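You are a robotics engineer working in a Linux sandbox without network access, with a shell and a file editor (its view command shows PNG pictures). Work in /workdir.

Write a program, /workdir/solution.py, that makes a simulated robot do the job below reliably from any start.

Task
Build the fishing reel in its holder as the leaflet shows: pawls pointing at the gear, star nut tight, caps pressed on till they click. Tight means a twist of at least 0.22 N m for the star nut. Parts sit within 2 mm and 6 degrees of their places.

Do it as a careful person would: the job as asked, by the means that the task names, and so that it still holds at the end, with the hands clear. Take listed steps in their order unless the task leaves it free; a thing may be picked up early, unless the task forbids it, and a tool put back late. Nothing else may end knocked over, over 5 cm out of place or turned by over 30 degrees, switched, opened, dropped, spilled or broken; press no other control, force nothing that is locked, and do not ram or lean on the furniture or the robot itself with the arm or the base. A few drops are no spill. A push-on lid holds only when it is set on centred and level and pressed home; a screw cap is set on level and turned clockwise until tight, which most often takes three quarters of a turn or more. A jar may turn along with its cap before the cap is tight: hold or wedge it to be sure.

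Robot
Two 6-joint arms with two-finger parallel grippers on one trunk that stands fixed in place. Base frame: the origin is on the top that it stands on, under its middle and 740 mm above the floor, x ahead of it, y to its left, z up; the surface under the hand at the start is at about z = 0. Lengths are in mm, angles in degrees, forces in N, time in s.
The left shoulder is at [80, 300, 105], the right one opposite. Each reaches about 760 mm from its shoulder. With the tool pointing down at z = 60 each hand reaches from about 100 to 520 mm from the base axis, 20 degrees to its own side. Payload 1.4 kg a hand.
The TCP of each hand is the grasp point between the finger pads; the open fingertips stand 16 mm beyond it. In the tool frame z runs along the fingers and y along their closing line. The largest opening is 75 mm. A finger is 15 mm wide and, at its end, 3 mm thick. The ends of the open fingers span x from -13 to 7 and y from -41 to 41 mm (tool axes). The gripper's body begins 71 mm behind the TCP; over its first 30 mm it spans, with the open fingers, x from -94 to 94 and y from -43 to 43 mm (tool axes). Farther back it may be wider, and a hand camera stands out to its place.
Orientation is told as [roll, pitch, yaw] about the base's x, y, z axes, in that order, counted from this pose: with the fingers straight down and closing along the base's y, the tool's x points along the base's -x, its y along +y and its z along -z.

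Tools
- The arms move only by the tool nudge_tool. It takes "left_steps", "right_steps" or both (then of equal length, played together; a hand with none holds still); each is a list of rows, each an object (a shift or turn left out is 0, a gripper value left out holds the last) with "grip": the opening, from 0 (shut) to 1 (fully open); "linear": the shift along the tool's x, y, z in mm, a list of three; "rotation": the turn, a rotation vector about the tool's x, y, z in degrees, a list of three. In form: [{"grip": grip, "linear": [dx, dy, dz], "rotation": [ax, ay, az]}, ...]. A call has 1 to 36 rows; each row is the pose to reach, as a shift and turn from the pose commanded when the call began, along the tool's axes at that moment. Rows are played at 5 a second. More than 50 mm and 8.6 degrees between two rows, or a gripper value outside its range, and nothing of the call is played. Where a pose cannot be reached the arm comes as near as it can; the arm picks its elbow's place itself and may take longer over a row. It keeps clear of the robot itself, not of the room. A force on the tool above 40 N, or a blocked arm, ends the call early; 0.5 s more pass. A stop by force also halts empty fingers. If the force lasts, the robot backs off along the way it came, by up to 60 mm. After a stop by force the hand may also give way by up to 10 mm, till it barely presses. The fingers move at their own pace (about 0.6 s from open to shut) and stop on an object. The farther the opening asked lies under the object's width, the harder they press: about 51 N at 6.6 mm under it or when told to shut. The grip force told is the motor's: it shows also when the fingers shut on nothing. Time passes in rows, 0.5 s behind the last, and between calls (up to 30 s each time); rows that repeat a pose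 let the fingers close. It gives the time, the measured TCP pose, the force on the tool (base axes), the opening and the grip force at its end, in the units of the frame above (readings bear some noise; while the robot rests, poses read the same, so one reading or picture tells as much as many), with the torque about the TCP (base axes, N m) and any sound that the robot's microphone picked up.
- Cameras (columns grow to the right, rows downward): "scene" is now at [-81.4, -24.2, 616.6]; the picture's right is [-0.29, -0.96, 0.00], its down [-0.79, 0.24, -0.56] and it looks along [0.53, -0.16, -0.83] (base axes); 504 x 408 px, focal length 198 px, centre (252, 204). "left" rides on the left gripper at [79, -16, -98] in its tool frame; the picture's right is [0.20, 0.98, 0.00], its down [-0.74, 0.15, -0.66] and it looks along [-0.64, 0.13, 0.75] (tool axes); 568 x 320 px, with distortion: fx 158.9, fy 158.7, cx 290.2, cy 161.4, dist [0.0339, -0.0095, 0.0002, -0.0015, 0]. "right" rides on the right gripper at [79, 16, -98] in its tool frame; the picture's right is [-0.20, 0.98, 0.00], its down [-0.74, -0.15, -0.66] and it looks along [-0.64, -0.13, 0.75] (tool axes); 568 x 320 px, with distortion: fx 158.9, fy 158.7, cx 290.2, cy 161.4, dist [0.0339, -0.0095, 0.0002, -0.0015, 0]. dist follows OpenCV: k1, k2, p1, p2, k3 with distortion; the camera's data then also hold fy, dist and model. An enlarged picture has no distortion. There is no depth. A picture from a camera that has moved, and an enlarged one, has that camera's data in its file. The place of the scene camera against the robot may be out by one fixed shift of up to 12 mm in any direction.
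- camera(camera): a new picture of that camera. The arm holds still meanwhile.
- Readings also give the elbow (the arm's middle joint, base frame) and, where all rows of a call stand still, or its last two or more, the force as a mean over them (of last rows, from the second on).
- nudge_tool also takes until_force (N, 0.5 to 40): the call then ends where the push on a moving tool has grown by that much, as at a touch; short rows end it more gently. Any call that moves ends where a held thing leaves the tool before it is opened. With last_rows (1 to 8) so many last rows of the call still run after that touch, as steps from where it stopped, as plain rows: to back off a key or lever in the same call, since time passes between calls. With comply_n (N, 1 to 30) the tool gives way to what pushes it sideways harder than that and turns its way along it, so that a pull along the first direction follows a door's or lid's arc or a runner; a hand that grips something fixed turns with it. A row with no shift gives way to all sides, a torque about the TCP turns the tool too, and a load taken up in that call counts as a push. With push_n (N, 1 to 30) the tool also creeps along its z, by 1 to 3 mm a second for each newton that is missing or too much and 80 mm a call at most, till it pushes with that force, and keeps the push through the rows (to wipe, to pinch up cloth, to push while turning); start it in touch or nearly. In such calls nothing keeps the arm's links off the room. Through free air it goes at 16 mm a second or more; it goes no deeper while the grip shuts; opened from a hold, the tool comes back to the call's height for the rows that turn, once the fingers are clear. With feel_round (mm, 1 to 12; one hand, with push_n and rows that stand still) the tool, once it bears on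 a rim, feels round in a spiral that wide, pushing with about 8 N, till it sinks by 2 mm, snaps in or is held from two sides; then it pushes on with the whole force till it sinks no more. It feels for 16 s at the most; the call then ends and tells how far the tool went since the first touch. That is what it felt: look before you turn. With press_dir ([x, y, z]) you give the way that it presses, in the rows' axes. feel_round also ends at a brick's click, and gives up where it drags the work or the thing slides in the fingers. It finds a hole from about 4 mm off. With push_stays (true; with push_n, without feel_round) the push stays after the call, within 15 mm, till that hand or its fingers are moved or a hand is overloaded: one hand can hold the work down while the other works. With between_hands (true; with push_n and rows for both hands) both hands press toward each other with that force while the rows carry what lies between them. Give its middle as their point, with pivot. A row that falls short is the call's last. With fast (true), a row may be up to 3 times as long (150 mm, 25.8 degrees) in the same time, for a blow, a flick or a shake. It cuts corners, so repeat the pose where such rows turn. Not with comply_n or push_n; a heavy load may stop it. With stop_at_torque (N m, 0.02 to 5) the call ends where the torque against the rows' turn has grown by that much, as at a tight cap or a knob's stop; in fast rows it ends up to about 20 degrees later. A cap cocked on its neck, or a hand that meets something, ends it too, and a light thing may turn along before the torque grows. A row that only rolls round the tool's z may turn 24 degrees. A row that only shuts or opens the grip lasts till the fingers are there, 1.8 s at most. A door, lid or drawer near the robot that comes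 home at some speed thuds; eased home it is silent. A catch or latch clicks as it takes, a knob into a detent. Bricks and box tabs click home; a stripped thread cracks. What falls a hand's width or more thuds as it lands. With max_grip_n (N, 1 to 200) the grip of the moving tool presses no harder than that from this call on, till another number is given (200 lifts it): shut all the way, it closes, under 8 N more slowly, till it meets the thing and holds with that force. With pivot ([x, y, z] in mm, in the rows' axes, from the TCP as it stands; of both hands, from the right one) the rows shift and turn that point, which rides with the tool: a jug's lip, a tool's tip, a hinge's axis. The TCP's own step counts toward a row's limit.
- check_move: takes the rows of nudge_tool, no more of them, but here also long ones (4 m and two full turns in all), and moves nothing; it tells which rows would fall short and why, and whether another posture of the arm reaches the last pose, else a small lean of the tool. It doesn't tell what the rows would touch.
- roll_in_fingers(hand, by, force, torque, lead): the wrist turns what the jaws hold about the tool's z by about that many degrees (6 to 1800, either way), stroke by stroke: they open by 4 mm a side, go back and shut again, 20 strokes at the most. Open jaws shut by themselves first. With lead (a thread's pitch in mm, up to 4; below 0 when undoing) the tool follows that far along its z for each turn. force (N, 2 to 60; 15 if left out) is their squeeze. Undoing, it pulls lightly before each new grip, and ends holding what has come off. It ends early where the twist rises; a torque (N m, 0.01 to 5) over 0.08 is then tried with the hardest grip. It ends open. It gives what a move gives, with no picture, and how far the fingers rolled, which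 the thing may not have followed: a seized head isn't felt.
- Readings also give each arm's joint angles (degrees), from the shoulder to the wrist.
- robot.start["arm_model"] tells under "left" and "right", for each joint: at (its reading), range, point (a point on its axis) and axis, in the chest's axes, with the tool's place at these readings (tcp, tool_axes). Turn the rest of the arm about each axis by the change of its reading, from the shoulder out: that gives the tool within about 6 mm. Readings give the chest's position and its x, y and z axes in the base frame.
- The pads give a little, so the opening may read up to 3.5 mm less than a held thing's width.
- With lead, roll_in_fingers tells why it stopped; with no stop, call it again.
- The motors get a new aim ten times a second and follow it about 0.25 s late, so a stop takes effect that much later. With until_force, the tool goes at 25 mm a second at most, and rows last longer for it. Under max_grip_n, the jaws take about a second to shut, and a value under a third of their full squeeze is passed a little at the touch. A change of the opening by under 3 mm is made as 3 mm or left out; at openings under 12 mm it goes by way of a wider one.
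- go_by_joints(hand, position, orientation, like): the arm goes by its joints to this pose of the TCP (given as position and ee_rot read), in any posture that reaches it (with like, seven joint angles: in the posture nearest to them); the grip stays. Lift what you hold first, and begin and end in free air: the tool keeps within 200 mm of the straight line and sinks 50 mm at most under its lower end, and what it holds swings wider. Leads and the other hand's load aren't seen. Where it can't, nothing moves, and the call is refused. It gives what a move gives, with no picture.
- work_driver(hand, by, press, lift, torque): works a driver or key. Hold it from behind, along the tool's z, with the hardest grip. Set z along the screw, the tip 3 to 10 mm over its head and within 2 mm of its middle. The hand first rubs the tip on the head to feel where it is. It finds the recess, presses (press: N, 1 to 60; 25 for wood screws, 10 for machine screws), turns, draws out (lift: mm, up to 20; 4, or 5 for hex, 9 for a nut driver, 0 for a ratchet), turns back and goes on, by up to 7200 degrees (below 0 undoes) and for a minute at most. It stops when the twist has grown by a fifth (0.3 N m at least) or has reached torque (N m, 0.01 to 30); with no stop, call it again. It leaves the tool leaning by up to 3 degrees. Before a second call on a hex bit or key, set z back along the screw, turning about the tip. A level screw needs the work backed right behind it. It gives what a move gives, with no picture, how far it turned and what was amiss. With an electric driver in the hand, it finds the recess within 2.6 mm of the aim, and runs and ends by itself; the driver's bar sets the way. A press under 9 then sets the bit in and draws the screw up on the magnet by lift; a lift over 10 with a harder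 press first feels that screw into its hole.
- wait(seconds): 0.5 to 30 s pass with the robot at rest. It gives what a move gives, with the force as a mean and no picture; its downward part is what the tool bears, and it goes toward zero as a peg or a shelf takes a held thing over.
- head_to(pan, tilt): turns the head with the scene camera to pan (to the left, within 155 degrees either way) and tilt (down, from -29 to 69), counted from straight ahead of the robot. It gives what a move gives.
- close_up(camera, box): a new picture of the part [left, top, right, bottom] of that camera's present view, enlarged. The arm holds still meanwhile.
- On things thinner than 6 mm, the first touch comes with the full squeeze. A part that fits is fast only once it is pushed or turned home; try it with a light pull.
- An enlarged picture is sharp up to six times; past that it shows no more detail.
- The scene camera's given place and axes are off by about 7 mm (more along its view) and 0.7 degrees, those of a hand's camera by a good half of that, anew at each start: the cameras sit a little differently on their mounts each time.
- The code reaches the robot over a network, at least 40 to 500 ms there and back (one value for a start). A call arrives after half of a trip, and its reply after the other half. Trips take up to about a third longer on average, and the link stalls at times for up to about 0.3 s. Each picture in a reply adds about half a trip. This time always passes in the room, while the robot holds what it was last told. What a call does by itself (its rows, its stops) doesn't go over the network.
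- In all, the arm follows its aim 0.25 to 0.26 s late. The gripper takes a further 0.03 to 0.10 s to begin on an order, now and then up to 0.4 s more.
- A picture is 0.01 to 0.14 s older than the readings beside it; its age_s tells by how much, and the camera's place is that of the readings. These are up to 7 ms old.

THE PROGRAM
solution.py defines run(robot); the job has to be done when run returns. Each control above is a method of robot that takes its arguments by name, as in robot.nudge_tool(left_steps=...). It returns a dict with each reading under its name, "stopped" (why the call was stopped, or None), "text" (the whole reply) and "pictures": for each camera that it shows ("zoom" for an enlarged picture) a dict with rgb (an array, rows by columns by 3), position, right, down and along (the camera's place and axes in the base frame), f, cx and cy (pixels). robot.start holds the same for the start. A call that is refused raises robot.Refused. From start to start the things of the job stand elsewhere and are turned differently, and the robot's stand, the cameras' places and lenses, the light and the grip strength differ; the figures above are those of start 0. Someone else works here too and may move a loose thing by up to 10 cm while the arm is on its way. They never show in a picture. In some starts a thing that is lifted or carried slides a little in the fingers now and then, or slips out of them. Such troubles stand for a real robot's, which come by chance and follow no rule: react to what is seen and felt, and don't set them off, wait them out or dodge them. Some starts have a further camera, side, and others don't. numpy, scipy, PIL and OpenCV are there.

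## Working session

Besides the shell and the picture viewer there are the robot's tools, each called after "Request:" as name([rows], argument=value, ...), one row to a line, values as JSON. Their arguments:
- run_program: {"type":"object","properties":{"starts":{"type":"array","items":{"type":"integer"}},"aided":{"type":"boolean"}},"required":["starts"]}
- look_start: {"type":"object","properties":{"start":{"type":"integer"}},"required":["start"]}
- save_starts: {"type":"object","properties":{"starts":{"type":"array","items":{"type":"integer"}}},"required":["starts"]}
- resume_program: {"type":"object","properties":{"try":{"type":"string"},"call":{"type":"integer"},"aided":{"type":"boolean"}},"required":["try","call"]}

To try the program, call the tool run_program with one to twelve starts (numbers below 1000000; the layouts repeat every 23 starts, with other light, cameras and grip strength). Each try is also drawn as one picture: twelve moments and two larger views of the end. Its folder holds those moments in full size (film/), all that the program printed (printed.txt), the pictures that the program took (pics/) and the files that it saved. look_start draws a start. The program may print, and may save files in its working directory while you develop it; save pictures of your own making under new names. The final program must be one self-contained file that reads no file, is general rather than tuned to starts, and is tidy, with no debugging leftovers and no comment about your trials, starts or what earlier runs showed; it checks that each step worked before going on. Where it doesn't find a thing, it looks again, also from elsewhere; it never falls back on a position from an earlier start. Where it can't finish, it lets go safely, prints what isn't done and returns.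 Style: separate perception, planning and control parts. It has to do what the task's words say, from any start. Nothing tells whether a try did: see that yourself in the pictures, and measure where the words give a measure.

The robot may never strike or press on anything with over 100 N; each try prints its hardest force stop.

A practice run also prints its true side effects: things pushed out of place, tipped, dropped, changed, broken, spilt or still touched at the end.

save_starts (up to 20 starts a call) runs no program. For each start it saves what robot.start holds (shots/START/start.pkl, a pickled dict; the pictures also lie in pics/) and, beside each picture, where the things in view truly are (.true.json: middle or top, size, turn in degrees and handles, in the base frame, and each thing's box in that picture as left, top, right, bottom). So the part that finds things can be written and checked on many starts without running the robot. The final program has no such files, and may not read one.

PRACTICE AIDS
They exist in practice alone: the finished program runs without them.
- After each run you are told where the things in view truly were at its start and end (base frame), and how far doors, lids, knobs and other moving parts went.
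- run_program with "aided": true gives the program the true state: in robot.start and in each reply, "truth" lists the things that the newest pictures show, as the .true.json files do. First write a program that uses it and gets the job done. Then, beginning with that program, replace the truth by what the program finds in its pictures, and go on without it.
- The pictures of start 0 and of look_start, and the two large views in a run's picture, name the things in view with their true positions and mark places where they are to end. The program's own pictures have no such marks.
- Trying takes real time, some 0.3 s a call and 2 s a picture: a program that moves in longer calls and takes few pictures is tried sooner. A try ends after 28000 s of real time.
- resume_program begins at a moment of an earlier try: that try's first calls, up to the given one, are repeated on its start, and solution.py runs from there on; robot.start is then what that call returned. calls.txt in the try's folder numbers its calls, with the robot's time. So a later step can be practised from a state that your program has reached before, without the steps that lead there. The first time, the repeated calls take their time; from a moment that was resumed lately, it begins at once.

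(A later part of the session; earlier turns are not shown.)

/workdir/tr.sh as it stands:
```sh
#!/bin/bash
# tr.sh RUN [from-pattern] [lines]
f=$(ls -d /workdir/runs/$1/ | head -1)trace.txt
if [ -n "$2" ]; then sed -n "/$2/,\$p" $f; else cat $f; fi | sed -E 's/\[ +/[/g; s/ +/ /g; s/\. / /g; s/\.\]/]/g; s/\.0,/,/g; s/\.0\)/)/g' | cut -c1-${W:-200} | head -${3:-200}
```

```bash
cd /workdir && cat src/70_job.py
```

```text
# ======================================================================================================
# Control: the steps of the job
# ======================================================================================================

WORST_PLAN = 9.0
EASY_REACH, SHORTEST_STROKE_REACH = 640.0, 450.0
TABLE_DROP = 8.0
LIGHT_PUSH, FIRM_PUSH = 3.0, 27.0
SLIDING = (0.7, 0.3, 4.0), (0.7, 6.0, 4.0)
SEEKING = (0, 0), (0, 0), (1.3, 0), (-1.3, 0), (0, 1.3), (0, -1.3), (2.6, 0), (-2.6, 0)
FREE_TWIST, TIGHT_TWIST = 0.14, 0.42


class Stuck(Exception):
    """The job can't go on."""


class Bench:
    """The robot at the table: looking, travelling, taking things up and setting them down."""

    def __init__(self, robot):
        self.robot = robot
        self.scene = Scene()
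        self.arms = left, right = [Arm(robot, side) for side in SIDES]
        left.partner, right.partner = right, left
        self.overhead = Camera(robot, "scene")
        self.has_head = "head pan, tilt" in robot.start
        self.last_places = {}
        self.taken_from = None

    def room(self, arm, but=()):
        """The room that an arm has once the other is parked."""
        other = arm.partner.linkage
        return Room(self.scene, arm, other.bulk(other.station(*PARKED)), but)

    def go(self, arm, joints, opening=None):
        """Parks the other arm, and takes an arm to joint readings."""
        if not arm.partner.parked:
            self.park(arm.partner)
        self.travel(arm, joints, opening)

    def park(self, arm, station=PARKED):
        self.travel(arm, arm.linkage.station(*station), may_retreat=not arm.load)

    def travel(self, arm, joints, opening=None, may_retreat=False):
        """Takes an arm to joint readings by a free way. Where there is none, it may first go back as it came."""
        room = Room(self.scene, arm, arm.partner.linkage.bulk(arm.partner.posture.read))
        load = (arm.load.kind.shape, arm.grasp.part) if arm.load else None
        path = room.route(joints, arm.gap if opening is None else opening, load)
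        if path is not None:
            arm.travel(path, opening, 30.0 if load else 42.0)
        elif may_retreat:
            arm.travel(arm.way_back)
            self.travel(arm, joints, opening)
        else:
            arm.posture.shun(joints)
            raise Trouble("no free way for the arm")

    def start(self):
        """Looks over the table with the arms as they stand and with the arms drawn aside."""
        calibrated = [arm.eye.calibrate() for arm in self.arms]
        self.survey()
        for arm, done in zip(self.arms, calibrated):
            if done:
                arm.eye.look_round(self.scene, flat(arm.tool.p) * [0.9, 0.7, 0], 250.0)
            lifted = Pose(flat(arm.tool.p) + max(arm.tool.p[2], 180) * UP, rot_y(-20) @ arm.tool.R)
            arm.travel([arm.posture.nearest_joints(lifted)[0], arm.linkage.station(*ASIDE)])
            arm.aim_known = False
            done = done or arm.eye.calibrate()
            arm.travel([arm.linkage.station(*PARKED)])
            if not (done or arm.eye.calibrate()):
                raise Stuck("the fingertips don't show in the hand's camera")
        self.survey()

    def find_holder(self):
        for _ in range(4):
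            self.search(HOLDER)
            with contextlib.suppress(Trouble):
                return self.confirm(self.handiest_arm(self.scene.one(HOLDER)), self.scene.one(HOLDER))
        raise Stuck("the holder doesn't show")

    def handiest_arm(self, thing):
        """The nearer arm, unless only the other one can take a thing."""
        def can_take(arm):
            return thing.kind in HOLDS and first_grasp(self.room(arm), thing) is not None

        arms = sorted(self.arms, key=lambda arm: arm.linkage.reach_to(thing.pose.p))
        return next(filter(can_take, arms), arms[0])

    def survey(self):
        cells = CELLS[::3, ::3].reshape(-1, 3)
        cells = cells[within_reach(cells)]
        blockers = [(MAST, Pose())] + [blocker for arm in self.arms for blocker in arm.posture.blockers()]
        for pan in (-30, 30) if self.has_head else (0,):
            if self.has_head:
                self.robot.head_to(pan=pan, tilt=57)
                pose = camera_pose(self.robot.camera(camera="scene")["pictures"]["scene"])
                pictures = self.overhead.take(pose, cells[cells[:, 1] * np.sign(pan) > -200], 4.5)
            else:
                pictures = self.overhead.take(self.overhead.told, cells, 6.0)
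            head = [] if self.has_head else [(HEAD, Pose())]
            self.scene.survey(View.stitched(pictures, camera_pose(pictures[0]), blockers + head))

    def inspect(self, arm, point, reach=70.0):
        """Goes to look at a place from near by; returns the things that were seen there."""
        joints = viewpoint(self.room(arm), point, reach)
        if joints is None:
            raise Trouble("no place to look from")
        self.go(arm, joints, 50.0)
        return arm.eye.look_round(self.scene, flat(point), reach)

    def search(self, kind):
        """Looks for a loose thing of a kind till one is known for sure; after all looks the likeliest has to do."""
        for _ in self.looks(kind):
            if any(thing.merit >= SURE for thing in self.scene.loose(kind)):
                return
        if not self.scene.loose(kind):
            raise Stuck(f"no {kind.name} is to be seen")
        self.scene.loose(kind)[0].merits[kind] = SURE

    def looks(self, kind):
        """Looks where a kind was last, at what might be it, and all over the table; pauses after each look."""
        visited = []

        def second_looks():
            for thing in self.scene.might_be(kind):
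                if all(norm(thing.pose.p - place) > 30 for place in visited):
                    visited.append(thing.pose.p)
                    thing.merits[thing.kind] = min(thing.merit, SURE - 0.05)
                    yield self.glance(thing.middle, 70.0)

        yield
        if kind in self.last_places:
            yield self.glance(self.last_places.pop(kind))
        yield from second_looks()
        for _ in range(2):
            self.scene.searched[:] = False
            for station in (PARKED, ASIDE):
                for arm in self.arms:
                    self.park(arm, station)
                yield self.survey()
            yield from second_looks()
            while (point := self.scene.least_searched()) is not None:
                self.scene.searched |= np.linalg.norm(CELLS - point, axis=2) < 130
                yield self.glance(point)
                yield from second_looks()

    def glance(self, point, reach=170.0):
        for arm in sorted(self.arms, key=lambda arm: abs(arm.linkage.reach_to(point) - 350)):
            with contextlib.suppress(Trouble):
                return self.inspect(arm, point, reach)

    def confirm(self, arm, thing):
        """Goes to look at a thing from near by, and returns it as it is found there."""
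        reach = 70.0 + thing.kind.shape.radius / 2
        if viewpoint(self.room(arm), thing.middle, reach) is not None:
            seen = self.inspect(arm, thing.middle, reach)
        else:
            seen = self.inspect(arm.partner, thing.middle, reach)
            self.park(arm.partner)
        seen = [other for other in self.scene.loose(thing.kind) if other in seen and other.merit >= SURE]
        if not seen:
            self.forget(thing)
            raise Trouble(f"the {thing.kind.name} isn't where it was")
        return min(seen, key=lambda other: norm(other.pose.p - thing.pose.p))

    def sight(self, arm, thing, zoom=4.0, **options):
        """Finds a known thing again from where the hand is."""
        view = arm.eye.view(thing.middle + min(thing.kind.shape.radius + 6, 60) * round_directions(8), zoom)
        others = [other.placed for other in self.scene.near(thing.pose.p, 100, [thing]) if other.kind is not LEAFLET]
        others += [(arm.load.kind.shape, arm.load.pose)] if arm.load else []
        return view and arm.eye.insist(view, thing, others, **options)

    def hidden(self, arm, thing):
        """The share of a thing that its neighbours hide from a hand's camera."""
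        others = [other.placed for other in self.scene.near(thing.pose.p, 100, [thing])]
        return hidden_share(*thing.placed, arm.tool(arm.eye.mount.p), others)

    def pick(self, arm, thing, grasp):
        """Takes a thing up and finds how it sits in the fingers."""
        hold, shape = grasp.hold, thing.kind.shape
        zoom = 4.5 if shape.radius < 30 else 2.5
        above, target = hold.clearance(thing.kind), thing.pose @ grasp.part.inverse()
        near = min(above, 40.0) - 6

        def failure(reason):
            arm.posture.shun(arm.posture.nearest_joints(target)[0])
            return Trouble(f"the {thing.kind.name} {reason}")

        self.go(arm, arm.posture.nearest_joints(target.raised(above))[0], grasp.opening)
        for height, lower, play in ((above, near, 3.0), (near, 4.0, 1.0)):
            if not self.sight(arm, thing, zoom, play=play) and (height == above or self.hidden(arm, thing) < 0.5):
                raise failure("isn't where it was")
            target = thing.pose @ grasp.part.inverse()
            if not arm.settle(target.raised(height), within=grasp.spare / 2, tries=2):
                raise failure("can't be reached this way")
            arm.slide(target.raised(lower))
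        touched = hold.floor is not None and arm.touch_down(target.raised(hold.floor - hold.height))
        if touched:
            arm.posture.felt(lowest_point(hand_shape(round(arm.gap)), arm.tool), thing.pose.p[2] + hold.floor)
        if not touched or hold.height > hold.floor:
            arm.settle(target, within=1.0, tries=2)
        else:
            arm.relax()
        arm.close(hold.force)
        if not -4.5 < arm.gap - hold.width < 2.5:
            arm.open(grasp.opening)
            arm.slide(arm.tool.raised(above))
            raise failure("isn't between the fingers")
        part = arm.tool.inverse() @ thing.pose
        part = part.turned(turn_onto(part.axis, part.axis * [1, 0, 1]), part((0, 0, hold.height + 4)))
        grasp.part = part.shifted([0, -part((0, 0, hold.height + 4))[1], 0])
        arm.load, arm.grasp, thing.state, self.taken_from = thing, grasp, HELD, thing.pose.p
        arm.slide(arm.tool.raised(12))
        self.check_load(arm, (1.5, 0.4, 0.4 if touched else 0.9), (0.7, 0.7, 5))

    def check_load(self, arm, shift=(0.3, 0.15, 0.15), turn=(0.3, 0.3, 1.0), view=None):
        """Looks how the load sits in the fingers now."""
        kind, grasp = arm.load.kind, arm.grasp
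        view = view or self.grip_view(arm)
        others = [(other.kind.shape, arm.tool.inverse() @ other.pose) for other in self.scene.near(arm.tool.p, 50)]
        fit, slid = (arm.eye.held(view, kind, grasp.part, *doubt, others) for doubt in ((shift, turn), SLIDING))
        if slid.score > max(fit.score + 0.12, 0.3):
            grasp.part = slid.pose
        elif fit.score > 0.2:
            grasp.part = fit.pose
        arm.load.pose = arm.tool @ grasp.part

    def grip_view(self, arm):
        shape = arm.load.kind.shape
        return arm.eye.view(arm.tool([(0, 0, FINGERTIP)]), 4.0 if shape.radius < 30 else 2.0)

    def forget(self, thing):
        """Gives up the idea of where a thing is; it will be looked for around there first."""
        self.scene.things = [other for other in self.scene.things if other is not thing]
        self.last_places[thing.kind] = flat(thing.pose.p)

    def put_aside(self, arm):
        """Sets the load down on some free place, or where it was taken from if that is better for it."""
        spots = free_spots(self.scene, arm.load, arm.linkage, arm.load.pose.p)
        spots.insert(0 if arm.load.kind is WASHER else len(spots), self.taken_from)
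        for spot in spots:
            if settings_of(self.room(arm), arm.load.kind, arm.grasp, Pose(spot), 10, TABLE_DROP, turns=ALL_WAYS):
                return self.set_down(arm, Pose(spot), ALL_WAYS)
        if norm(flat(arm.load.pose.p - self.taken_from)) > 20:
            raise Stuck(f"there is no free place for the {arm.load.kind.name}")
        return self.put_under(arm)

    def put_under(self, arm):
        """Sets the load down on what is right under it."""
        arm.lower(arm.tool.raised(-arm.load.pose.p[2] - 3))
        arm.relax()
        thing = arm.load
        self.let_go(arm, LOOSE, thing.pose.p[2] + thing.kind.shape.height)
        self.forget(thing)

    def carry_to(self, arm, thing, spots, suits=lambda pose: True):
        """Sets a thing down on the first of some spots where that can be done, turned so that it suits."""
        room = self.room(arm)
        if first_grasp(room, thing) is None:
            return False
        for spot in spots:
            turns = with_twins(thing.kind, [turn for turn in thing.kind.yaws(45) if suits(Pose(spot, rot_z(turn)))])
            plan = turns and plan_move(room, thing, Pose(spot), 10, 0, LONG_LEANS, turns)
            if plan:
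                self.pick(arm, thing, plan[1])
                self.set_down(arm, Pose(spot), turns)
                return True
        return False

    def draw_in(self, arm, thing, within):
        """Draws a thing over the table to within some reach, stroke by stroke; tells whether there was a stroke."""
        failed = []
        for count in range(8):
            reach = arm.linkage.reach_to(thing.pose.p)
            length = min(reach - within + 20, 45.0)
            stroke = thing.kind in DRAWN and reach > within and plan_stroke(self.room(arm, [thing]), thing, length, failed)
            if not stroke:
                return count > 0
            self.go(arm, arm.posture.nearest_joints(stroke.poses(thing)[0].raised(22))[0], 0.0)
            for height in (14, 7):
                if not self.sight(arm, thing, 3.5):
                    raise Trouble(f"the {thing.kind.name} isn't where it was")
                arm.settle(stroke.poses(thing)[0].raised(height), within=1.5, tries=2)
            for tool in stroke.poses(thing)[::2]:
                arm.slide(tool, 5.0, free=False, push=LIGHT_PUSH)
            arm.slide(arm.tool.raised(20), free=False)
            thing.pose, thing.unsure = thing.pose.shifted(0.6 * stroke.shift), 12.0
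            if not self.sight(arm, thing, 3.0, yaw_play=15.0):
                break
            if arm.linkage.reach_to(thing.pose.p) > reach - 6:
                failed.append(stroke.style)
        return True

    def in_the_way(self, arm, thing):
        """The loose thing that most keeps a hand from taking or drawing a thing, or None."""
        loose = [other for other in self.scene.near(thing.pose.p, 260, [thing]) if other.state == LOOSE and other.kind is not WASHER]
        grasp = first_grasp(self.room(arm, loose), thing)
        stroke = None if grasp else plan_stroke(self.room(arm, loose + [thing]), thing)
        tools = [thing.pose @ grasp.part.inverse()] if grasp else stroke.poses(thing) if stroke else []
< truncated lines 302-385 >
...merit > 0.8 * known[0].merit}
                thing = min(plans, key=lambda thing: plans[thing][1] if plans[thing] else WORST_PLAN)
                arm = plans[thing][0] if plans[thing] else self.handiest_arm(thing)
                thing = self.confirm(arm, thing)
                plan = self.best_plan(thing, seat, leans)
                if plan and plan[0] is arm:
                    self.pick(arm, thing, plan[2])
                    return arm
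                if not plan and not self.make_handy(arm, thing, self.seat_pose(seat).p,
                                                    lambda pose: self.best_plan(Thing(seat.kind, pose), seat, leans)):
                    break
        self.forget(thing)
        raise Trouble(f"the {seat.kind.name} can't be brought to its place")

    def sight_seat(self, arm, seat):
        """Looks at the load, the holder and the thing that carries the seat."""
        holder, base = self.scene.one(HOLDER), self.scene.one(seat.base)
        near = arm.eye.view(arm.tool([(0, 0, FINGERTIP)]), 4.0 if seat.kind.shape.radius < 30 else 2.0)
        views = (arm.eye.view([holder.middle - ahead * unit(flat(arm.tool.R[:, 0]))], 1.8) for ahead in (0, 60, 120))
        wide = next(filter(None, views), None)
        if wide is None:
            raise Trouble("the holder is out of sight")
        if arm.load:
            self.check_load(arm, view=near)
            for view in (near, wide):
                view.blockers.append((arm.load.kind.shape, arm.grasp.part))
        built = self.built(seat)
        seated = [self.fitted[seat]] if seat in self.fitted and not arm.load else []
        found = arm.eye.insist(wide, holder, [thing.placed for thing in seated + built], 0.25, play=holder.unsure / 2, yaw_play=0.5)
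        holder.unsure = 0.4
        if base is not holder:
            for thing in [thing for thing in built if thing is base or thing.kind is SPOOL and thing.turned]:
                others = [other.placed for other in seated + built if other is not thing]
                found = arm.eye.follow(wide, thing, others, 0.2, 0.7, 2.0) or found
            whole = Shape(Placed(thing.kind.shape, base.pose.inverse() @ thing.pose)
                          for thing in self.built(seat) if thing.pose.p[2] >= base.pose.p[2])
            found = arm.eye.follow(near, base, [thing.placed for thing in seated], 0.2, 0.7, 1.0, shape=whole) or found
        if not found:
            raise Trouble(f"the {base.kind.name} doesn't show")

    def insert(self, arm, seat):
        """Brings the load over its seat, lines it up by sight and lowers it."""
        kind = arm.load.kind
        setting = settings_of(self.room(arm), kind, arm.grasp, self.seat_pose(seat), seat.rise, seat.drop, slack=1.0)
        if setting is None:
            raise Trouble(f"the {kind.name} has to be taken anew")

        def tool(height):
            return (self.seat_pose(seat) @ Pose(R=rot_z(setting.turn))).raised(height) @ arm.grasp.part.inverse()

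        def line_up(pose, **options):
            if not arm.settle(pose, arm.grasp.part.p, **options):
                raise Trouble(f"the {kind.name} can't be lined up")

        def sinks(depth, trial):
            arm.slide(tool(max(seat.rise - depth, setting.short - 1)).shifted(trial), 3.0, free=False)
            return seat.rise - self.height_over(arm, seat) > 0.7 * depth - 1.4

        over = HOLDER_TOP + SPINDLE_TOP - self.seat_pose(seat).p[2] if seat.base is not HOLDER else seat.rise
        self.go(arm, arm.posture.nearest_joints(tool(over + 15))[0])
        if over > seat.rise:
            self.sight_seat(arm, seat)
            line_up(tool(over + 8), within=2.5, tries=1)
            arm.slide(tool(seat.rise + 12), 15.0)
        arm.clicks = 0
        for attempt, (ahead, aside) in enumerate(SEEKING):
            for height in (7, 2.5) if attempt == 0 else (2.5,):
                self.sight_seat(arm, seat)
                arm.slide(tool(seat.rise + height))
            self.sight_seat(arm, seat)
            trial = flat(arm.tool.R @ [ahead, aside, 0])
            line_up(tool(seat.rise + 2).shifted(trial))
            if all(sinks(depth, trial) for depth in (7, 12) if depth == 7 or depth <= seat.rise - setting.short + 1):
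                break
            arm.slide(tool(seat.rise + 4), free=False)
        else:
            raise Trouble(f"the {kind.name} won't go on")
        self.fitted[seat] = arm.load
        if kind is NUT:
            return arm.press(arm.tool.raised(-10), 5.0)
        lowered = arm.lower(tool(setting.short))
        if seat.firm:
            arm.press(tool(setting.short), FIRM_PUSH, 0.0 if setting.short else 8.0)
        elif not setting.short or not lowered and self.height_over(arm, seat) > seat.drop + 3:
            arm.press(tool(setting.short), LIGHT_PUSH if self.height_over(arm, seat) < 3 else FIRM_PUSH / 2)
        arm.relax()
        thing = arm.load
        self.let_go(arm, FITTED, self.seat_pose(seat).p[2] + max(seat.rise, kind.shape.height + setting.short))
        thing.pose, thing.unsure = self.seat_pose(seat) @ Pose(R=rot_z(setting.turn)), 1.0

    def see_home(self, arm, seat):
        """Looks whether a part sits on its seat, and presses it down while it doesn't."""
        thing = self.fitted[seat]
        for tries_left in (2, 1, 0):
            off = self.measure(arm, seat)
            home = off.p[2] < 4.5 and arm.clicks if seat.kind in CLICKING else off.p[2] < (1.3 if seat.firm else 2.5)
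            straight = seat.kind is not PAWL or abs(off.yaw) < 3
            if home and straight or not tries_left:
                break
            if home:
                self.straighten(arm, seat, off.yaw)
            else:
                self.press_home(arm, seat, thing)
        if not home and (off.p[2] > 3.5 or seat.kind in CLICKING):
            raise Stuck(f"the {seat.kind.name} doesn't go home")
        thing.pose = Pose(self.seat_pose(seat).p, thing.pose.R)

    def straighten(self, arm, seat, turned):
        """Grips a pawl on its pin and turns it back."""
        pawl = self.fitted[seat]
        pawl.pose = Pose(self.seat_pose(seat).p + 1.5 * UP, pawl.pose.R)
        plan = plan_move(self.room(arm, [pawl]), pawl, self.seat_pose(seat).raised(1.5), 0, 0)
        if plan:
            grasp = plan[1]
            tool = pawl.pose @ grasp.part.inverse()
            self.go(arm, arm.posture.nearest_joints(tool.raised(14))[0], grasp.opening)
            self.sight_seat(arm, seat)
            tool = Pose(self.seat_pose(seat).p + 1.5 * UP, pawl.pose.R) @ grasp.part.inverse()
            for height in (8, 0):
                arm.settle(tool.raised(height), within=0.6)
            arm.close(200.0)
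            arm.slide(arm.tool.turned(rot_z(-turned), self.seat_pose(seat).p), free=False)
            arm.open(grasp.opening)
            arm.slide(arm.tool.raised(14))

    def press_home(self, arm, seat, thing):
        """Presses on a part from above with the fingertips."""
        place = Pose(self.seat_pose(seat).p, thing.pose.R)
        clear = max(seat.rise - seat.kind.shape.height, seat.drop, thing.pose.p[2] - place.p[2]) + 8
        tool = plan_press(self.room(arm, [thing]), seat.kind, place, clear)
        if tool is None:
            raise Stuck(f"the {seat.kind.name} can't be pressed home")
        self.go(arm, arm.posture.nearest_joints(tool.raised(clear))[0], PRESSING_GAPS[seat.kind])
        self.sight_seat(arm, seat)
        arm.settle(tool.raised(clear - 4), within=0.8)
        arm.lower(tool)
        arm.press(tool, FIRM_PUSH if seat.firm else FIRM_PUSH / 2, 8.0)
        arm.relax()
        arm.slide(tool.raised(clear), 12.0)

    def measure(self, arm, seat):
        """Looks how a part sits, from elsewhere if need be; returns its pose in its seat's frame."""
        thing = self.fitted[seat]
        place = Pose(self.seat_pose(seat).p, thing.pose.R)
        others = [other.placed for other in self.scene.things if other.state == FITTED and other is not thing]

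        def hidden(eye):
            return hidden_share(thing.kind.shape, place, eye, others)

        for distance in (None, 70.0, 120.0):
            joints = distance and viewpoint(self.room(arm), thing.middle, distance, hidden)
            if joints is not None:
                self.go(arm, joints, 50.0)
            if distance or hidden(arm.tool(arm.eye.mount.p)) < 0.5:
                self.sight_seat(arm, seat)
                fit = arm.eye.seated(thing.kind, Pose(self.seat_pose(seat).p, place.R), seat.rise + 2, others)
                if fit.score > 0.3:
                    thing.pose = Pose(flat(self.seat_pose(seat).p) + fit.pose.p[2] * UP, rot_z(fit.pose.yaw))
                    return self.seat_pose(seat).inverse() @ fit.pose
        self.forget(self.fitted.pop(seat))
        raise Trouble(f"the {seat.kind.name} isn't on its seat")

    def height_over(self, arm, seat):
        return arm.load.pose.p[2] - self.seat_pose(seat).p[2]

    def screw_on(self, arm, seat):
        """Turns the nut stroke by stroke, till it is tight in two grips."""
        nut = self.fitted[seat]
        for _ in range(40):
            if not arm.load:
                arm = self.fitter = max(self.arms, key=lambda one: spanner_grasp(self.room(one), nut)[0] + 40 * (one is arm))
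                self.grip_nut(arm, seat, nut)
            self.tight_grips = self.tight_grips + 1 if self.stroke(arm, seat) else 0
            arm.relax()
            nut.pose, nut.state = Pose(flat(self.seat_pose(seat).p) + nut.pose.p[2] * UP, rot_z(nut.pose.yaw)), FITTED
            arm.load = None
            arm.open(62)
            if self.tight_grips == 2:
                self.scene.one(SPOOL).turned = True
                arm.slide(arm.tool.raised(35), 12.0)
                if self.measure(arm, seat).p[2] > 2.5:
                    raise Stuck("the star nut jams on the thread")
                return
        raise Stuck("the star nut doesn't get tight")

    def stroke(self, arm, seat):
        """Turns the nut as far as the wrist allows, by short steps once it resists; tells whether it got tight."""
        axis = self.seat_pose(seat).p
        tool = Pose(flat(axis) + (arm.load.pose.p[2] - 1) * UP, rot_z(arm.load.pose.yaw)) @ arm.grasp.part.inverse()
        left, twists = free_swing(self.room(arm), tool, axis, arm.gap), [0.0, 0.0]
        arm.slide(tool, free=False, push=5.0)
        while left > 0 and min(twists[-2:]) < TIGHT_TWIST and twists[-1] < 1.5 * TIGHT_TWIST:
            snug = self.twist > FREE_TWIST
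            step = min(left, 3 if snug else 24 if self.height_over(arm, seat) < 2.5 else 75)
            tool = tool.raised(arm.tool.p[2] - 0.3 - tool.p[2])
            if not arm.swing(tool, axis, -step, 5.0, **{} if snug else {"stop_at_torque": 0.3}):
                self.twist = TIGHT_TWIST
                return False
            tool, left = tool.turned(rot_z(-step), axis), left - step
            twists.append(arm.twist)
            self.twist = max(arm.twist, 0.9 * self.twist)
        return twists[-1] >= TIGHT_TWIST

    def grip_nut(self, arm, seat, nut):
        """Swings the open hand back over the nut, and grips it across its points."""
        for _ in range(3):
            axis, yaw = nut.pose.p, nut.pose.yaw
            grasp = spanner_grasp(self.room(arm), nut)[1]
            above = (nut.pose @ grasp.part.inverse()).raised(6)
            if norm(flat(arm.tool.p - axis)) > 15:
                self.go(arm, arm.posture.nearest_joints(above.raised(30))[0], 62)
            angle = arm.posture.read[5] - arm.posture.nearest_joints(above)[0][5]
            arm.slide(above.turned(rot_z(-angle), axis), opening=62)
            arm.swing(above.turned(rot_z(-angle), axis), axis, angle)
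            self.measure(arm, seat)
            nut.pose = Pose(nut.pose.p, rot_z(yaw + wrap(nut.pose.yaw - yaw, NUT.period)))
            if abs(wrap(nut.pose.yaw - yaw)) < 8 and norm(flat(arm.tool.p - axis)) < 15:
                break
        else:
            raise Trouble("the star nut can't be gripped")
        arm.slide(nut.pose @ grasp.part.inverse(), opening=52)
        arm.settle(nut.pose @ grasp.part.inverse(), within=0.8, tries=2)
        arm.close(200.0)
        part = arm.tool.inverse() @ nut.pose
        grasp.part = part.shifted([0, -part.p[1], 0])
        arm.load, arm.grasp, nut.state = nut, grasp, HELD

    def fit(self, seat):
        """Fits one part, and begins again where a step goes wrong."""
        slipped = False
        for arm in self.arms:
            arm.posture.shunned.clear()
        for _ in range(20):
            try:
                for arm in [arm for arm in self.arms if arm.load]:
                    self.recover(arm, seat, slipped)
                if seat not in self.fitted:
                    self.fitter = self.fetch(seat)
                    self.insert(self.fitter, seat)
                return (self.screw_on if seat.kind is NUT else self.see_home)(self.fitter, seat)
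            except Trouble as trouble:
                print("Once more:", trouble)
                slipped = isinstance(trouble, Slip)
        raise Stuck(f"the {seat.kind.name} isn't fitted")

    def recover(self, arm, seat, slipped):
        """Frees a hand after a trouble. A part that slipped out right over its seat may be on it."""
        thing, place = arm.load, self.seat_pose(seat)
        over_seat = thing.kind is seat.kind and norm(flat(thing.pose.p - place.p)) < 6
        if slipped or seat in self.fitted:
            arm.load = None
            if over_seat:
                height = np.clip(thing.pose.p[2] - place.p[2], 0, seat.rise)
                self.fitted[seat], thing.state, thing.pose = thing, FITTED, Pose(place.p + height * UP, rot_z(thing.pose.yaw))
            else:
                self.forget(thing)
            arm.open(arm.grasp.hold.width + 7)
        arm.slide(arm.tool.raised(max(place.p[2] + seat.rise + 12 - thing.pose.p[2], 12) if over_seat else 12), free=False)
        if arm.load:
            self.put_aside(arm)

    def finish(self):
        """Sets down what is still in a hand, right below it if nowhere else, and draws the arms aside."""
        for arm in sorted(self.arms, key=lambda arm: arm.load is None):
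            for step in (self.put_aside, self.put_aside, self.put_under):
                with contextlib.suppress(Trouble, Stuck):
                    if arm.load:
                        step(arm)
            with contextlib.suppress(Trouble):
                self.park(arm)


def run(robot):
    builder, done = Builder(robot), 0
    try:
        builder.start()
        builder.find_holder()
        for seat in STEPS:
            builder.fit(seat)
            done = max(done, SEATS.index(seat) + 1)
        print("The reel is built.")
    except (Stuck, Trouble) as reason:
        print(f"Stopped: {reason}. Not done:", ", ".join(seat.kind.name for seat in SEATS[done:]))
    finally:
        builder.finish()
```

```bash
cd /workdir && cat runs/034_start53/printed.txt | tail -20; W=170 ./tr.sh 034_start53 "" 150
```

```text
1600 Once more: no free way for the arm
1661 Once more: no free way for the arm
1724 Once more: no free way for the arm
1810 Once more: the arm was stopped on its way
1834 Once more: no free way for the arm
1972 Once more: no free way for the arm
2060 Once more: the arm was stopped on its way
2188 Once more: the arm was stopped on its way
2207 Once more: no free way for the arm
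2269 Once more: no free way for the arm
 0.0 TRUTH0 {'name': 'reel back plate', 'centre': [360, 164, 67.0], 'size': [120, 162, 98.0], 'yaw': -136, 'tilt': 0, 'foot_top_z': [18, 116.0]}
 0.0 TRUTH0 {'name': 'check pawl', 'centre': [335, 145, 29.0], 'size': [22, 15, 9.0], 'yaw': 44, 'tilt': 0, 'foot_top_z': [24, 33.0]}
 0.0 TRUTH0 {'name': 'ratchet gear', 'centre': [357, 167, 30.0], 'size': [37, 37, 9.0], 'yaw': -114, 'tilt': 0, 'foot_top_z': [25, 34.0]}
 0.0 TRUTH0 {'name': 'ball bearing', 'centre': [357, 167, 68.0], 'size': [24, 24, 8.0], 'yaw': 50, 'tilt': 0, 'foot_top_z': [64, 72.0]}
 0.0 TRUTH0 {'name': 'line spool', 'centre': [357, 167, 65.0], 'size': [108, 108, 57.0], 'yaw': -117, 'tilt': 0, 'foot_top_z': [36, 93.0]}
 0.0 TRUTH0 {'name': 'cork washer', 'centre': [357, 167, 74.0], 'size': [34, 34, 3.0], 'yaw': -106, 'tilt': 0, 'foot_top_z': [72, 75.0]}
 0.0 TRUTH0 {'name': 'pressure plate', 'centre': [358, 167, 79.0], 'size': [34, 34, 8.0], 'yaw': -46, 'tilt': 0, 'foot_top_z': [75, 83.0]}
 0.0 TRUTH0 {'name': 'spacer sleeve', 'centre': [357, 167, 89.0], 'size': [20, 20, 12.0], 'yaw': 7, 'tilt': 0, 'foot_top_z': [83, 95.0]}
 0.0 TRUTH0 {'name': 'reel handle', 'centre': [325, 298, 13.0], 'size': [18, 18, 25.0], 'yaw': 5, 'tilt': 0, 'foot_top_z': [0, 25.0]}
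 0.0 TRUTH0 {'name': 'line guard', 'centre': [420, 260, 21.0], 'size': [50, 14, 41.0], 'yaw': 2, 'tilt': 0, 'foot_top_z': [0, 41.0]}
 0.0 TRUTH0 {'name': 'star nut', 'centre': [357, 167, 101.0], 'size': [44, 38, 11.0], 'yaw': -16, 'tilt': 0, 'foot_top_z': [95, 106.0]}
 0.0 TRUTH0 {'name': 'handle cap', 'centre': [613, 227, 7.0], 'size': [16, 16, 13.0], 'yaw': -149, 'tilt': 0, 'foot_top_z': [0, 13.0]}
 0.0 TRUTH0 {'name': 'washer rest', 'centre': [193, -16, 8.0], 'size': [60, 50, 15.0], 'yaw': -148, 'tilt': 0, 'foot_top_z': [0, 15.0]}
 0.0 TRUTH0 {'name': 'leaflet', 'centre': [-171, -833, 133.0], 'size': [420, 193, 265.0], 'yaw': -135, 'tilt': 0, 'foot_top_z': [0, 265.0]}
 0.0 TRUTH0 {'name': 'lantern hood', 'centre': [-361, -544, 18.0], 'size': [92, 92, 36.0], 'yaw': -135, 'tilt': 0, 'foot_top_z': [0, 36.0]}
 0.0 TRUTH0 {'name': 'reel grease box', 'centre': [325, -396, 30.0], 'size': [140, 70, 60.0], 'yaw': -137, 'tilt': 0, 'foot_top_z': [0, 60.0]}
 0.0 TRUTH0 {'name': 'wire guard', 'centre': [-410, -693, 48.0], 'size': [75, 75, 97.0], 'yaw': -135, 'tilt': 0, 'foot_top_z': [-1, 96.0]}
1564.8 ==== FIT 11 spindle cap call 934 cpu 1
1564.8 plan spindle cap None
1564.8 travel left [[71, 80, 134], [82, -147, 134], [82, -147, 81]]
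1589.0 TEXT stops so far: 1, the hardest at 40 N
1590.2 TEXT stops so far: 1, the hardest at 40 N
1590.2 TRUTH0 {'name': 'spindle cap', 'centre': [89, -180, 7.0], 'size': [19, 19, 13.0], 'yaw': -81, 'tilt': 0, 'foot_top_z': [0, 13.0]}
1590.2 TRUTH spindle cap (89, -180, 7) -81.00
1590.2 follow #1 spindle cap ok 0.75 45 tool [-0.2 7.4 -3.3] [1.1 0.2 -0 ] thing [-1.4 -5.9] -0.00
1590.2 round #2 ['spindle cap 0.47 [83.2 -188.2]'] err [-0.3 1.1 -1 3.1 0.9 -2.8 5 4.4 -0.4]
1590.2 travel left [[15, 592, 211]]
1599.0 TEXT stops so far: 1, the hardest at 40 N
1600.5 TEXT stops so far: 1, the hardest at 40 N
1600.5 plan spindle cap None
1600.5 PICK right spindle cap [83.2 -188.2 0 ] r 114 way -48 lean -24 spare 6.00
1600.5 PRINT Once more: no free way for the arm
1600.5 plan spindle cap None
1600.5 travel left [[96, -155, 81]]
1647.8 TEXT stops so far: 1, the hardest at 40 N
1649.9 TEXT stops so far: 1, the hardest at 40 N
1649.9 follow #3 spindle cap ok 0.72 46 tool [2.4 -0.2 -2.5] [0.4 -0.3 0.1] thing [-1.3 0.6] 0.00
1649.9 round #4 ['spindle cap 0.47 [81.9 -187.6]'] err [-0.2 1.2 -1 3.4 1.2 -2.6 5.2 3 -1.6]
1649.9 travel left [[14, 589, 209]]
1658.7 TEXT stops so far: 1, the hardest at 40 N
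1660.9 TEXT stops so far: 1, the hardest at 40 N
1660.9 plan spindle cap None
1660.9 PICK right spindle cap [81.9 -187.6 0 ] r 114 way -33 lean -16 spare 6.00
1660.9 PRINT Once more: no free way for the arm
1660.9 plan spindle cap None
1660.9 travel left [[95, -155, 81]]
1710.4 TEXT stops so far: 1, the hardest at 40 N
1712.5 TEXT stops so far: 1, the hardest at 40 N
1712.5 follow #5 spindle cap ok 0.72 46 tool [-0.3 -0.7 -0.6] [0.2 -0 0 ] thing [0.3 0.8] 0.00
1712.5 round #6 ['spindle cap 0.47 [82.2 -186.8]'] err [-0.1 1.3 -1.1 3.5 1.2 -2.6 4.5 2 -1.3]
1712.5 travel left [[13, 588, 209]]
1721.4 TEXT stops so far: 1, the hardest at 40 N
1723.5 TEXT stops so far: 1, the hardest at 40 N
1723.5 plan spindle cap None
1723.5 PICK right spindle cap [82.2 -186.8 0 ] r 115 way -33 lean -32 spare 6.00
1723.5 PRINT Once more: no free way for the arm
1723.5 plan spindle cap None
1723.5 travel left [[95, -154, 81]]
1772.5 TEXT stops so far: 1, the hardest at 40 N
1774.7 TEXT stops so far: 1, the hardest at 40 N
1774.7 follow #7 spindle cap ok 0.73 46 tool [0.1 -0.5 -0.5] [0.2 -0.1 0.1] thing [-0 0.6] 0.00
1774.7 round #8 ['spindle cap 0.47 [82.1 -186.2]'] err [-0.1 1.4 -1.1 3.6 1.4 -2.5 4 1 -0.9]
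1774.7 travel left [[12, 587, 209]]
1783.5 TEXT stops so far: 1, the hardest at 40 N
1785.7 TEXT stops so far: 1, the hardest at 40 N
1785.7 plan spindle cap None
1785.7 PICK right spindle cap [82.1 -186.2 0 ] r 115 way -18 lean -32 spare 6.00
1785.7 travel right [[21, -516, 214], [96, -152, 112], [85, -180, 39]]
1809.0 TEXT stops so far: 1, the hardest at 40 N
1810.5 TEXT right hand out of reach, approached as far as the arm can: row 4 (row 4: the arm would meet the robot's body; short by 10.0 mm and 1.0 degrees)
1810.5 TEXT stops so far: 1, the hardest at 40 N
1810.5 PRINT Once more: the arm was stopped on its way
1810.5 plan spindle cap ('left', 4.8, 10)
1810.5 travel right [[86, -174, 99], [21, -516, 214], [7, -595, 215]]
1813.1 TEXT stops so far: 1, the hardest at 40 N
1821.1 TEXT stops so far: 1, the hardest at 40 N
1822.6 TEXT stops so far: 1, the hardest at 40 N
1822.6 travel left [[95, -153, 81]]
1824.0 TEXT stops so far: 1, the hardest at 40 N
1831.9 TEXT stops so far: 1, the hardest at 40 N
1833.9 TEXT stops so far: 1, the hardest at 40 N
1833.9 follow #9 spindle cap ok 0.74 46 tool [-0.3 -0.2 -0.1] [0.3 -0.1 0 ] thing [0.2 0.5] 0.00
1833.9 round #10 ['spindle cap 0.47 [82.4 -185.7]'] err [-0.1 1.5 -1.1 3.9 1.5 -2.5 3.4 -0.1 -0.2]
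1833.9 plan spindle cap None
1833.9 DRAG spindle cap r 486 ('lean', 66, 'q', array([-80, 26, 137, -53, -7, -84]), 'style', (12.500000000000002, 90), 'len', 22)
1833.9 PRINT Once more: no free way for the arm
1833.9 plan spindle cap None
1833.9 travel left [[95, -153, 81]]
1961.0 TEXT stops so far: 1, the hardest at 40 N
1961.0 follow #11 spindle cap ok 0.69 45 tool [-0.9 -0.1 -0.1] [0.3 0.1 0 ] thing [1.5 -0.1] -0.00
1961.0 round #12 ['spindle cap 0.47 [83.9 -185.8]'] err [-0.1 1.6 -1.2 4.1 1.4 -2.5 2.6 -1 0.4]
1961.0 travel left [[10, 583, 209]]
1969.8 TEXT stops so far: 1, the hardest at 40 N
1971.8 TEXT stops so far: 1, the hardest at 40 N
1971.8 plan spindle cap None
1971.8 PICK right spindle cap [83.9 -185.8 0 ] r 116 way -63 lean -32 spare 6.00
1971.8 PRINT Once more: no free way for the arm
1971.8 plan spindle cap None
1971.8 travel left [[97, -153, 81]]
2021.4 TEXT stops so far: 1, the hardest at 40 N
2023.3 TEXT stops so far: 1, the hardest at 40 N
2023.3 follow #13 spindle cap ok 0.73 41 tool [0.9 -0.3 -0 ] [0.3 -0.2 0.1] thing [-0.7 0.5] 0.00
2023.3 round #14 ['spindle cap 0.47 [83.1 -185.3]'] err [-0.1 1.6 -1.2 4.3 1.7 -2.5 2.5 -2.1 1.3]
2023.3 travel left [[9, 581, 210]]
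2032.2 TEXT stops so far: 1, the hardest at 40 N
2034.2 TEXT stops so far: 1, the hardest at 40 N
2034.2 plan spindle cap None
2034.2 PICK right spindle cap [83.1 -185.3 0 ] r 116 way -3 lean -32 spare 6.00
2034.2 travel right [[18, -516, 213], [91, -148, 110], [84, -178, 39]]
2058.1 TEXT stops so far: 1, the hardest at 40 N
2060.1 TEXT right hand out of reach, approached as far as the arm can: row 6 (row 6: the arm would meet the robot's body; short by 11.0 mm and 1.0 degrees)
2060.1 TEXT stops so far: 1, the hardest at 40 N
2060.1 PRINT Once more: the arm was stopped on its way
2060.1 plan spindle cap ('left', 4.1, 10)
2060.1 travel right [[86, -172, 97], [21, -516, 214], [7, -595, 215]]
2062.7 TEXT stops so far: 1, the hardest at 40 N
2070.7 TEXT stops so far: 1, the hardest at 40 N
2072.6 TEXT stops so far: 1, the hardest at 40 N
2072.6 travel left [[96, -152, 81]]
2074.0 TEXT stops so far: 1, the hardest at 40 N
2082.0 TEXT stops so far: 1, the hardest at 40 N
2083.9 TEXT stops so far: 1, the hardest at 40 N
2083.9 follow #15 spindle cap ok 0.74 41 tool [0.1 -0.2 0.3] [0.3 -0.1 0.1] thing [-0.1 0.4] 0.00
2083.9 round #16 ['spindle cap 0.47 [83.1 -184.9]'] err [-0 1.7 -1.2 4.6 1.9 -2.4 2.1 -3.3 2.3]
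2083.9 plan spindle cap None
2083.9 DRAG spindle cap r 485 ('lean', 59, 'q', array([-80, 20, 129, -26, -37, 93]), 'style', (12.500000000000002, 66), 'len', 45)
2083.9 travel left [[78, 80, 82], [78, -183, 46]]
2188.0 TEXT left hand out of reach, approached as far as the arm can: row 24 (row 24: the arm would meet the robot's body; short by 6.0 mm and 3.0 degrees)
2188.0 TEXT stops so far: 1, the hardest at 40 N
2188.0 PRINT Once more: the arm was stopped on its way
2188.0 plan spindle cap None
2188.0 travel left [[80, -177, 70], [96, -152, 81]]
2191.6 TEXT stops so far: 1, the hardest at 40 N
2195.9 TEXT stops so far: 1, the hardest at 40 N
2195.9 follow #17 spindle cap ok 0.71 41 tool [-0.2 -0 0.1] [0.4 -0.1 0.1] thing [0.2 0.3] 0.00
2195.9 round #18 ['spindle cap 0.47 [83.2 -184.6]'] err [-0 1.8 -1.2 4.9 2 -2.4 1.6 -4.4 3.3]
2195.9 travel left [[8, 576, 211]]
2204.8 TEXT stops so far: 1, the hardest at 40 N
2206.7 TEXT stops so far: 1, the hardest at 40 N
2206.7 plan spindle cap None
2206.7 PICK right spindle cap [83.2 -184.6 0 ] r 117 way -48 lean -32 spare 6.00
2206.7 PRINT Once more: no free way for the arm
2206.7 plan spindle cap None
2206.7 travel left [[96, -152, 81]]
2256.2 TEXT stops so far: 1, the hardest at 40 N
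2258.2 TEXT stops so far: 1, the hardest at 40 N
2258.2 follow #19 spindle cap ok 0.78 42 tool [0.1 -0.2 0.3] [0.4 -0.2 0.1] thing [-0 0.3] 0.00
2258.2 round #20 ['spindle cap 0.47 [83.2 -184.3]'] err [-0 1.8 -1.3 5.2 2.3 -2.4 1.1 -5.7 4.4]
2258.2 travel left [[7, 574, 212]]
2267.1 TEXT stops so far: 1, the hardest at 40 N
```

```bash
cd /workdir && sed -n 298,390p src/70_job.py
```

```text
        loose = [other for other in self.scene.near(thing.pose.p, 260, [thing]) if other.state == LOOSE and other.kind is not WASHER]
        grasp = first_grasp(self.room(arm, loose), thing)
        stroke = None if grasp else plan_stroke(self.room(arm, loose + [thing]), thing)
        tools = [thing.pose @ grasp.part.inverse()] if grasp else stroke.poses(thing) if stroke else []
        shapes = hand_shape(round(grasp.opening) if grasp else 0), camera_shape(arm.linkage.sign)

        def distance(other):
            points = other.pose(other.kind.shape.cloud)
            return min([FAR] + [shape.distances(tool.inverse()(points)).min() for tool in tools for shape in shapes])

        return min((other for other in loose if distance(other) < 25), key=distance, default=None)

    def make_handy(self, arm, thing, goal, suits=lambda pose: True, away_from=None, depth=0):
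        """Takes one step toward having a thing where it suits: draws it in, carries it, or clears its neighbour away.

        Tells whether there was such a step.
        """
        def spots(reach):
            return free_spots(self.scene, thing, arm.linkage, goal, reach, away_from)[:6]

        reach = arm.linkage.reach_to(thing.pose.p)
        if (self.draw_in(arm, thing, EASY_REACH) or self.carry_to(arm, thing, spots(320), suits)
                or reach > 590 and self.carry_to(arm, thing, spots(480))
                or first_grasp(self.room(arm), thing) is None and self.draw_in(arm, thing, max(reach - 25, SHORTEST_STROKE_REACH))):
            return True
        blocker = self.in_the_way(arm, thing)
        if blocker is None or depth > 2:
            return False
        helper = self.handiest_arm(blocker)
        return self.make_handy(helper, self.confirm(helper, blocker), goal, away_from=thing.pose.p, depth=depth + 1)

    def set_down(self, arm, place, turns=None):
        """Sets the load down on the table."""
        setting = settings_of(self.room(arm), arm.load.kind, arm.grasp, place, 10, TABLE_DROP, turns=turns, slack=1.0)
        if setting is None:
            raise Trouble(f"the {arm.load.kind.name} can't be set down")
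        place = place @ Pose(R=rot_z(setting.turn))
        self.go(arm, arm.posture.nearest_joints(place.raised(18) @ arm.grasp.part.inverse())[0])
        self.check_load(arm)
        tool = place @ arm.grasp.part.inverse()
        arm.slide(tool.raised(6))
        arm.touch_down(tool.raised(3), 12.0 - setting.short)
        arm.relax()
        thing = arm.load
        self.let_go(arm, LOOSE, place.p[2] + thing.kind.shape.height)
        thing.pose, thing.unsure = thing.pose.raised(place.p[2] - thing.pose.p[2]), 3.0

    def let_go(self, arm, state, clear_of):
        """Opens the fingers and draws the hand straight up till its fingertips are above some height."""
        thing, opening = arm.load, arm.grasp.hold.width + 7
        thing.pose, thing.state = thing.pose.levelled(), state
        arm.load = None
        arm.open(opening)
        arm.slide(arm.tool.raised(max(clear_of + 6 - arm.tool((0, 0, FINGERTIP))[2], 5)), 12.0)
        arm.grasp = None


class Builder(Bench):
    """Fits the parts one after the other."""

    def __init__(self, robot):
        super().__init__(robot)
        self.fitted, self.fitter = {}, None
        self.twist, self.tight_grips = 0.0, 0

    def seat_pose(self, seat):
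        return self.scene.one(seat.base).pose @ seat.pose

    def built(self, but):
        """The things that sit on other seats than one, each centred on its pin."""
        for seat, thing in self.fitted.items():
            if seat is not but and seat.base is not HOLDER:
                thing.pose = Pose(self.seat_pose(seat).p, thing.pose.R)
        return [thing for seat, thing in self.fitted.items() if seat is not but]

    def best_plan(self, thing, seat, leans):
        """The arm that can best bring a thing to a seat, with cost and grasp; or None."""
        plans = [(plan_move(self.room(arm), thing, self.seat_pose(seat), seat.rise, seat.drop, leans), arm) for arm in self.arms]
        plans = [(arm, *plan) for plan, arm in plans if plan and plan[0] < WORST_PLAN]
        return min(plans, key=lambda plan: plan[1], default=None)

    def fetch(self, seat):
        """Gets a part for a seat into a hand that can fit it; a hand that leans far has to do only where no other can."""
        for leans in (LEANS,) if seat.kind is WASHER else (UPRIGHT_LEANS, LEANS):
            for _ in range(8):
                self.search(seat.kind)
                known = self.scene.loose(seat.kind)[:seat.kind.count]
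                plans = {thing: self.best_plan(thing, seat, leans) for thing in known if thing.merit > 0.8 * known[0].merit}
                thing = min(plans, key=lambda thing: plans[thing][1] if plans[thing] else WORST_PLAN)
                arm = plans[thing][0] if plans[thing] else self.handiest_arm(thing)
                thing = self.confirm(arm, thing)
                plan = self.best_plan(thing, seat, leans)
                if plan and plan[0] is arm:
```

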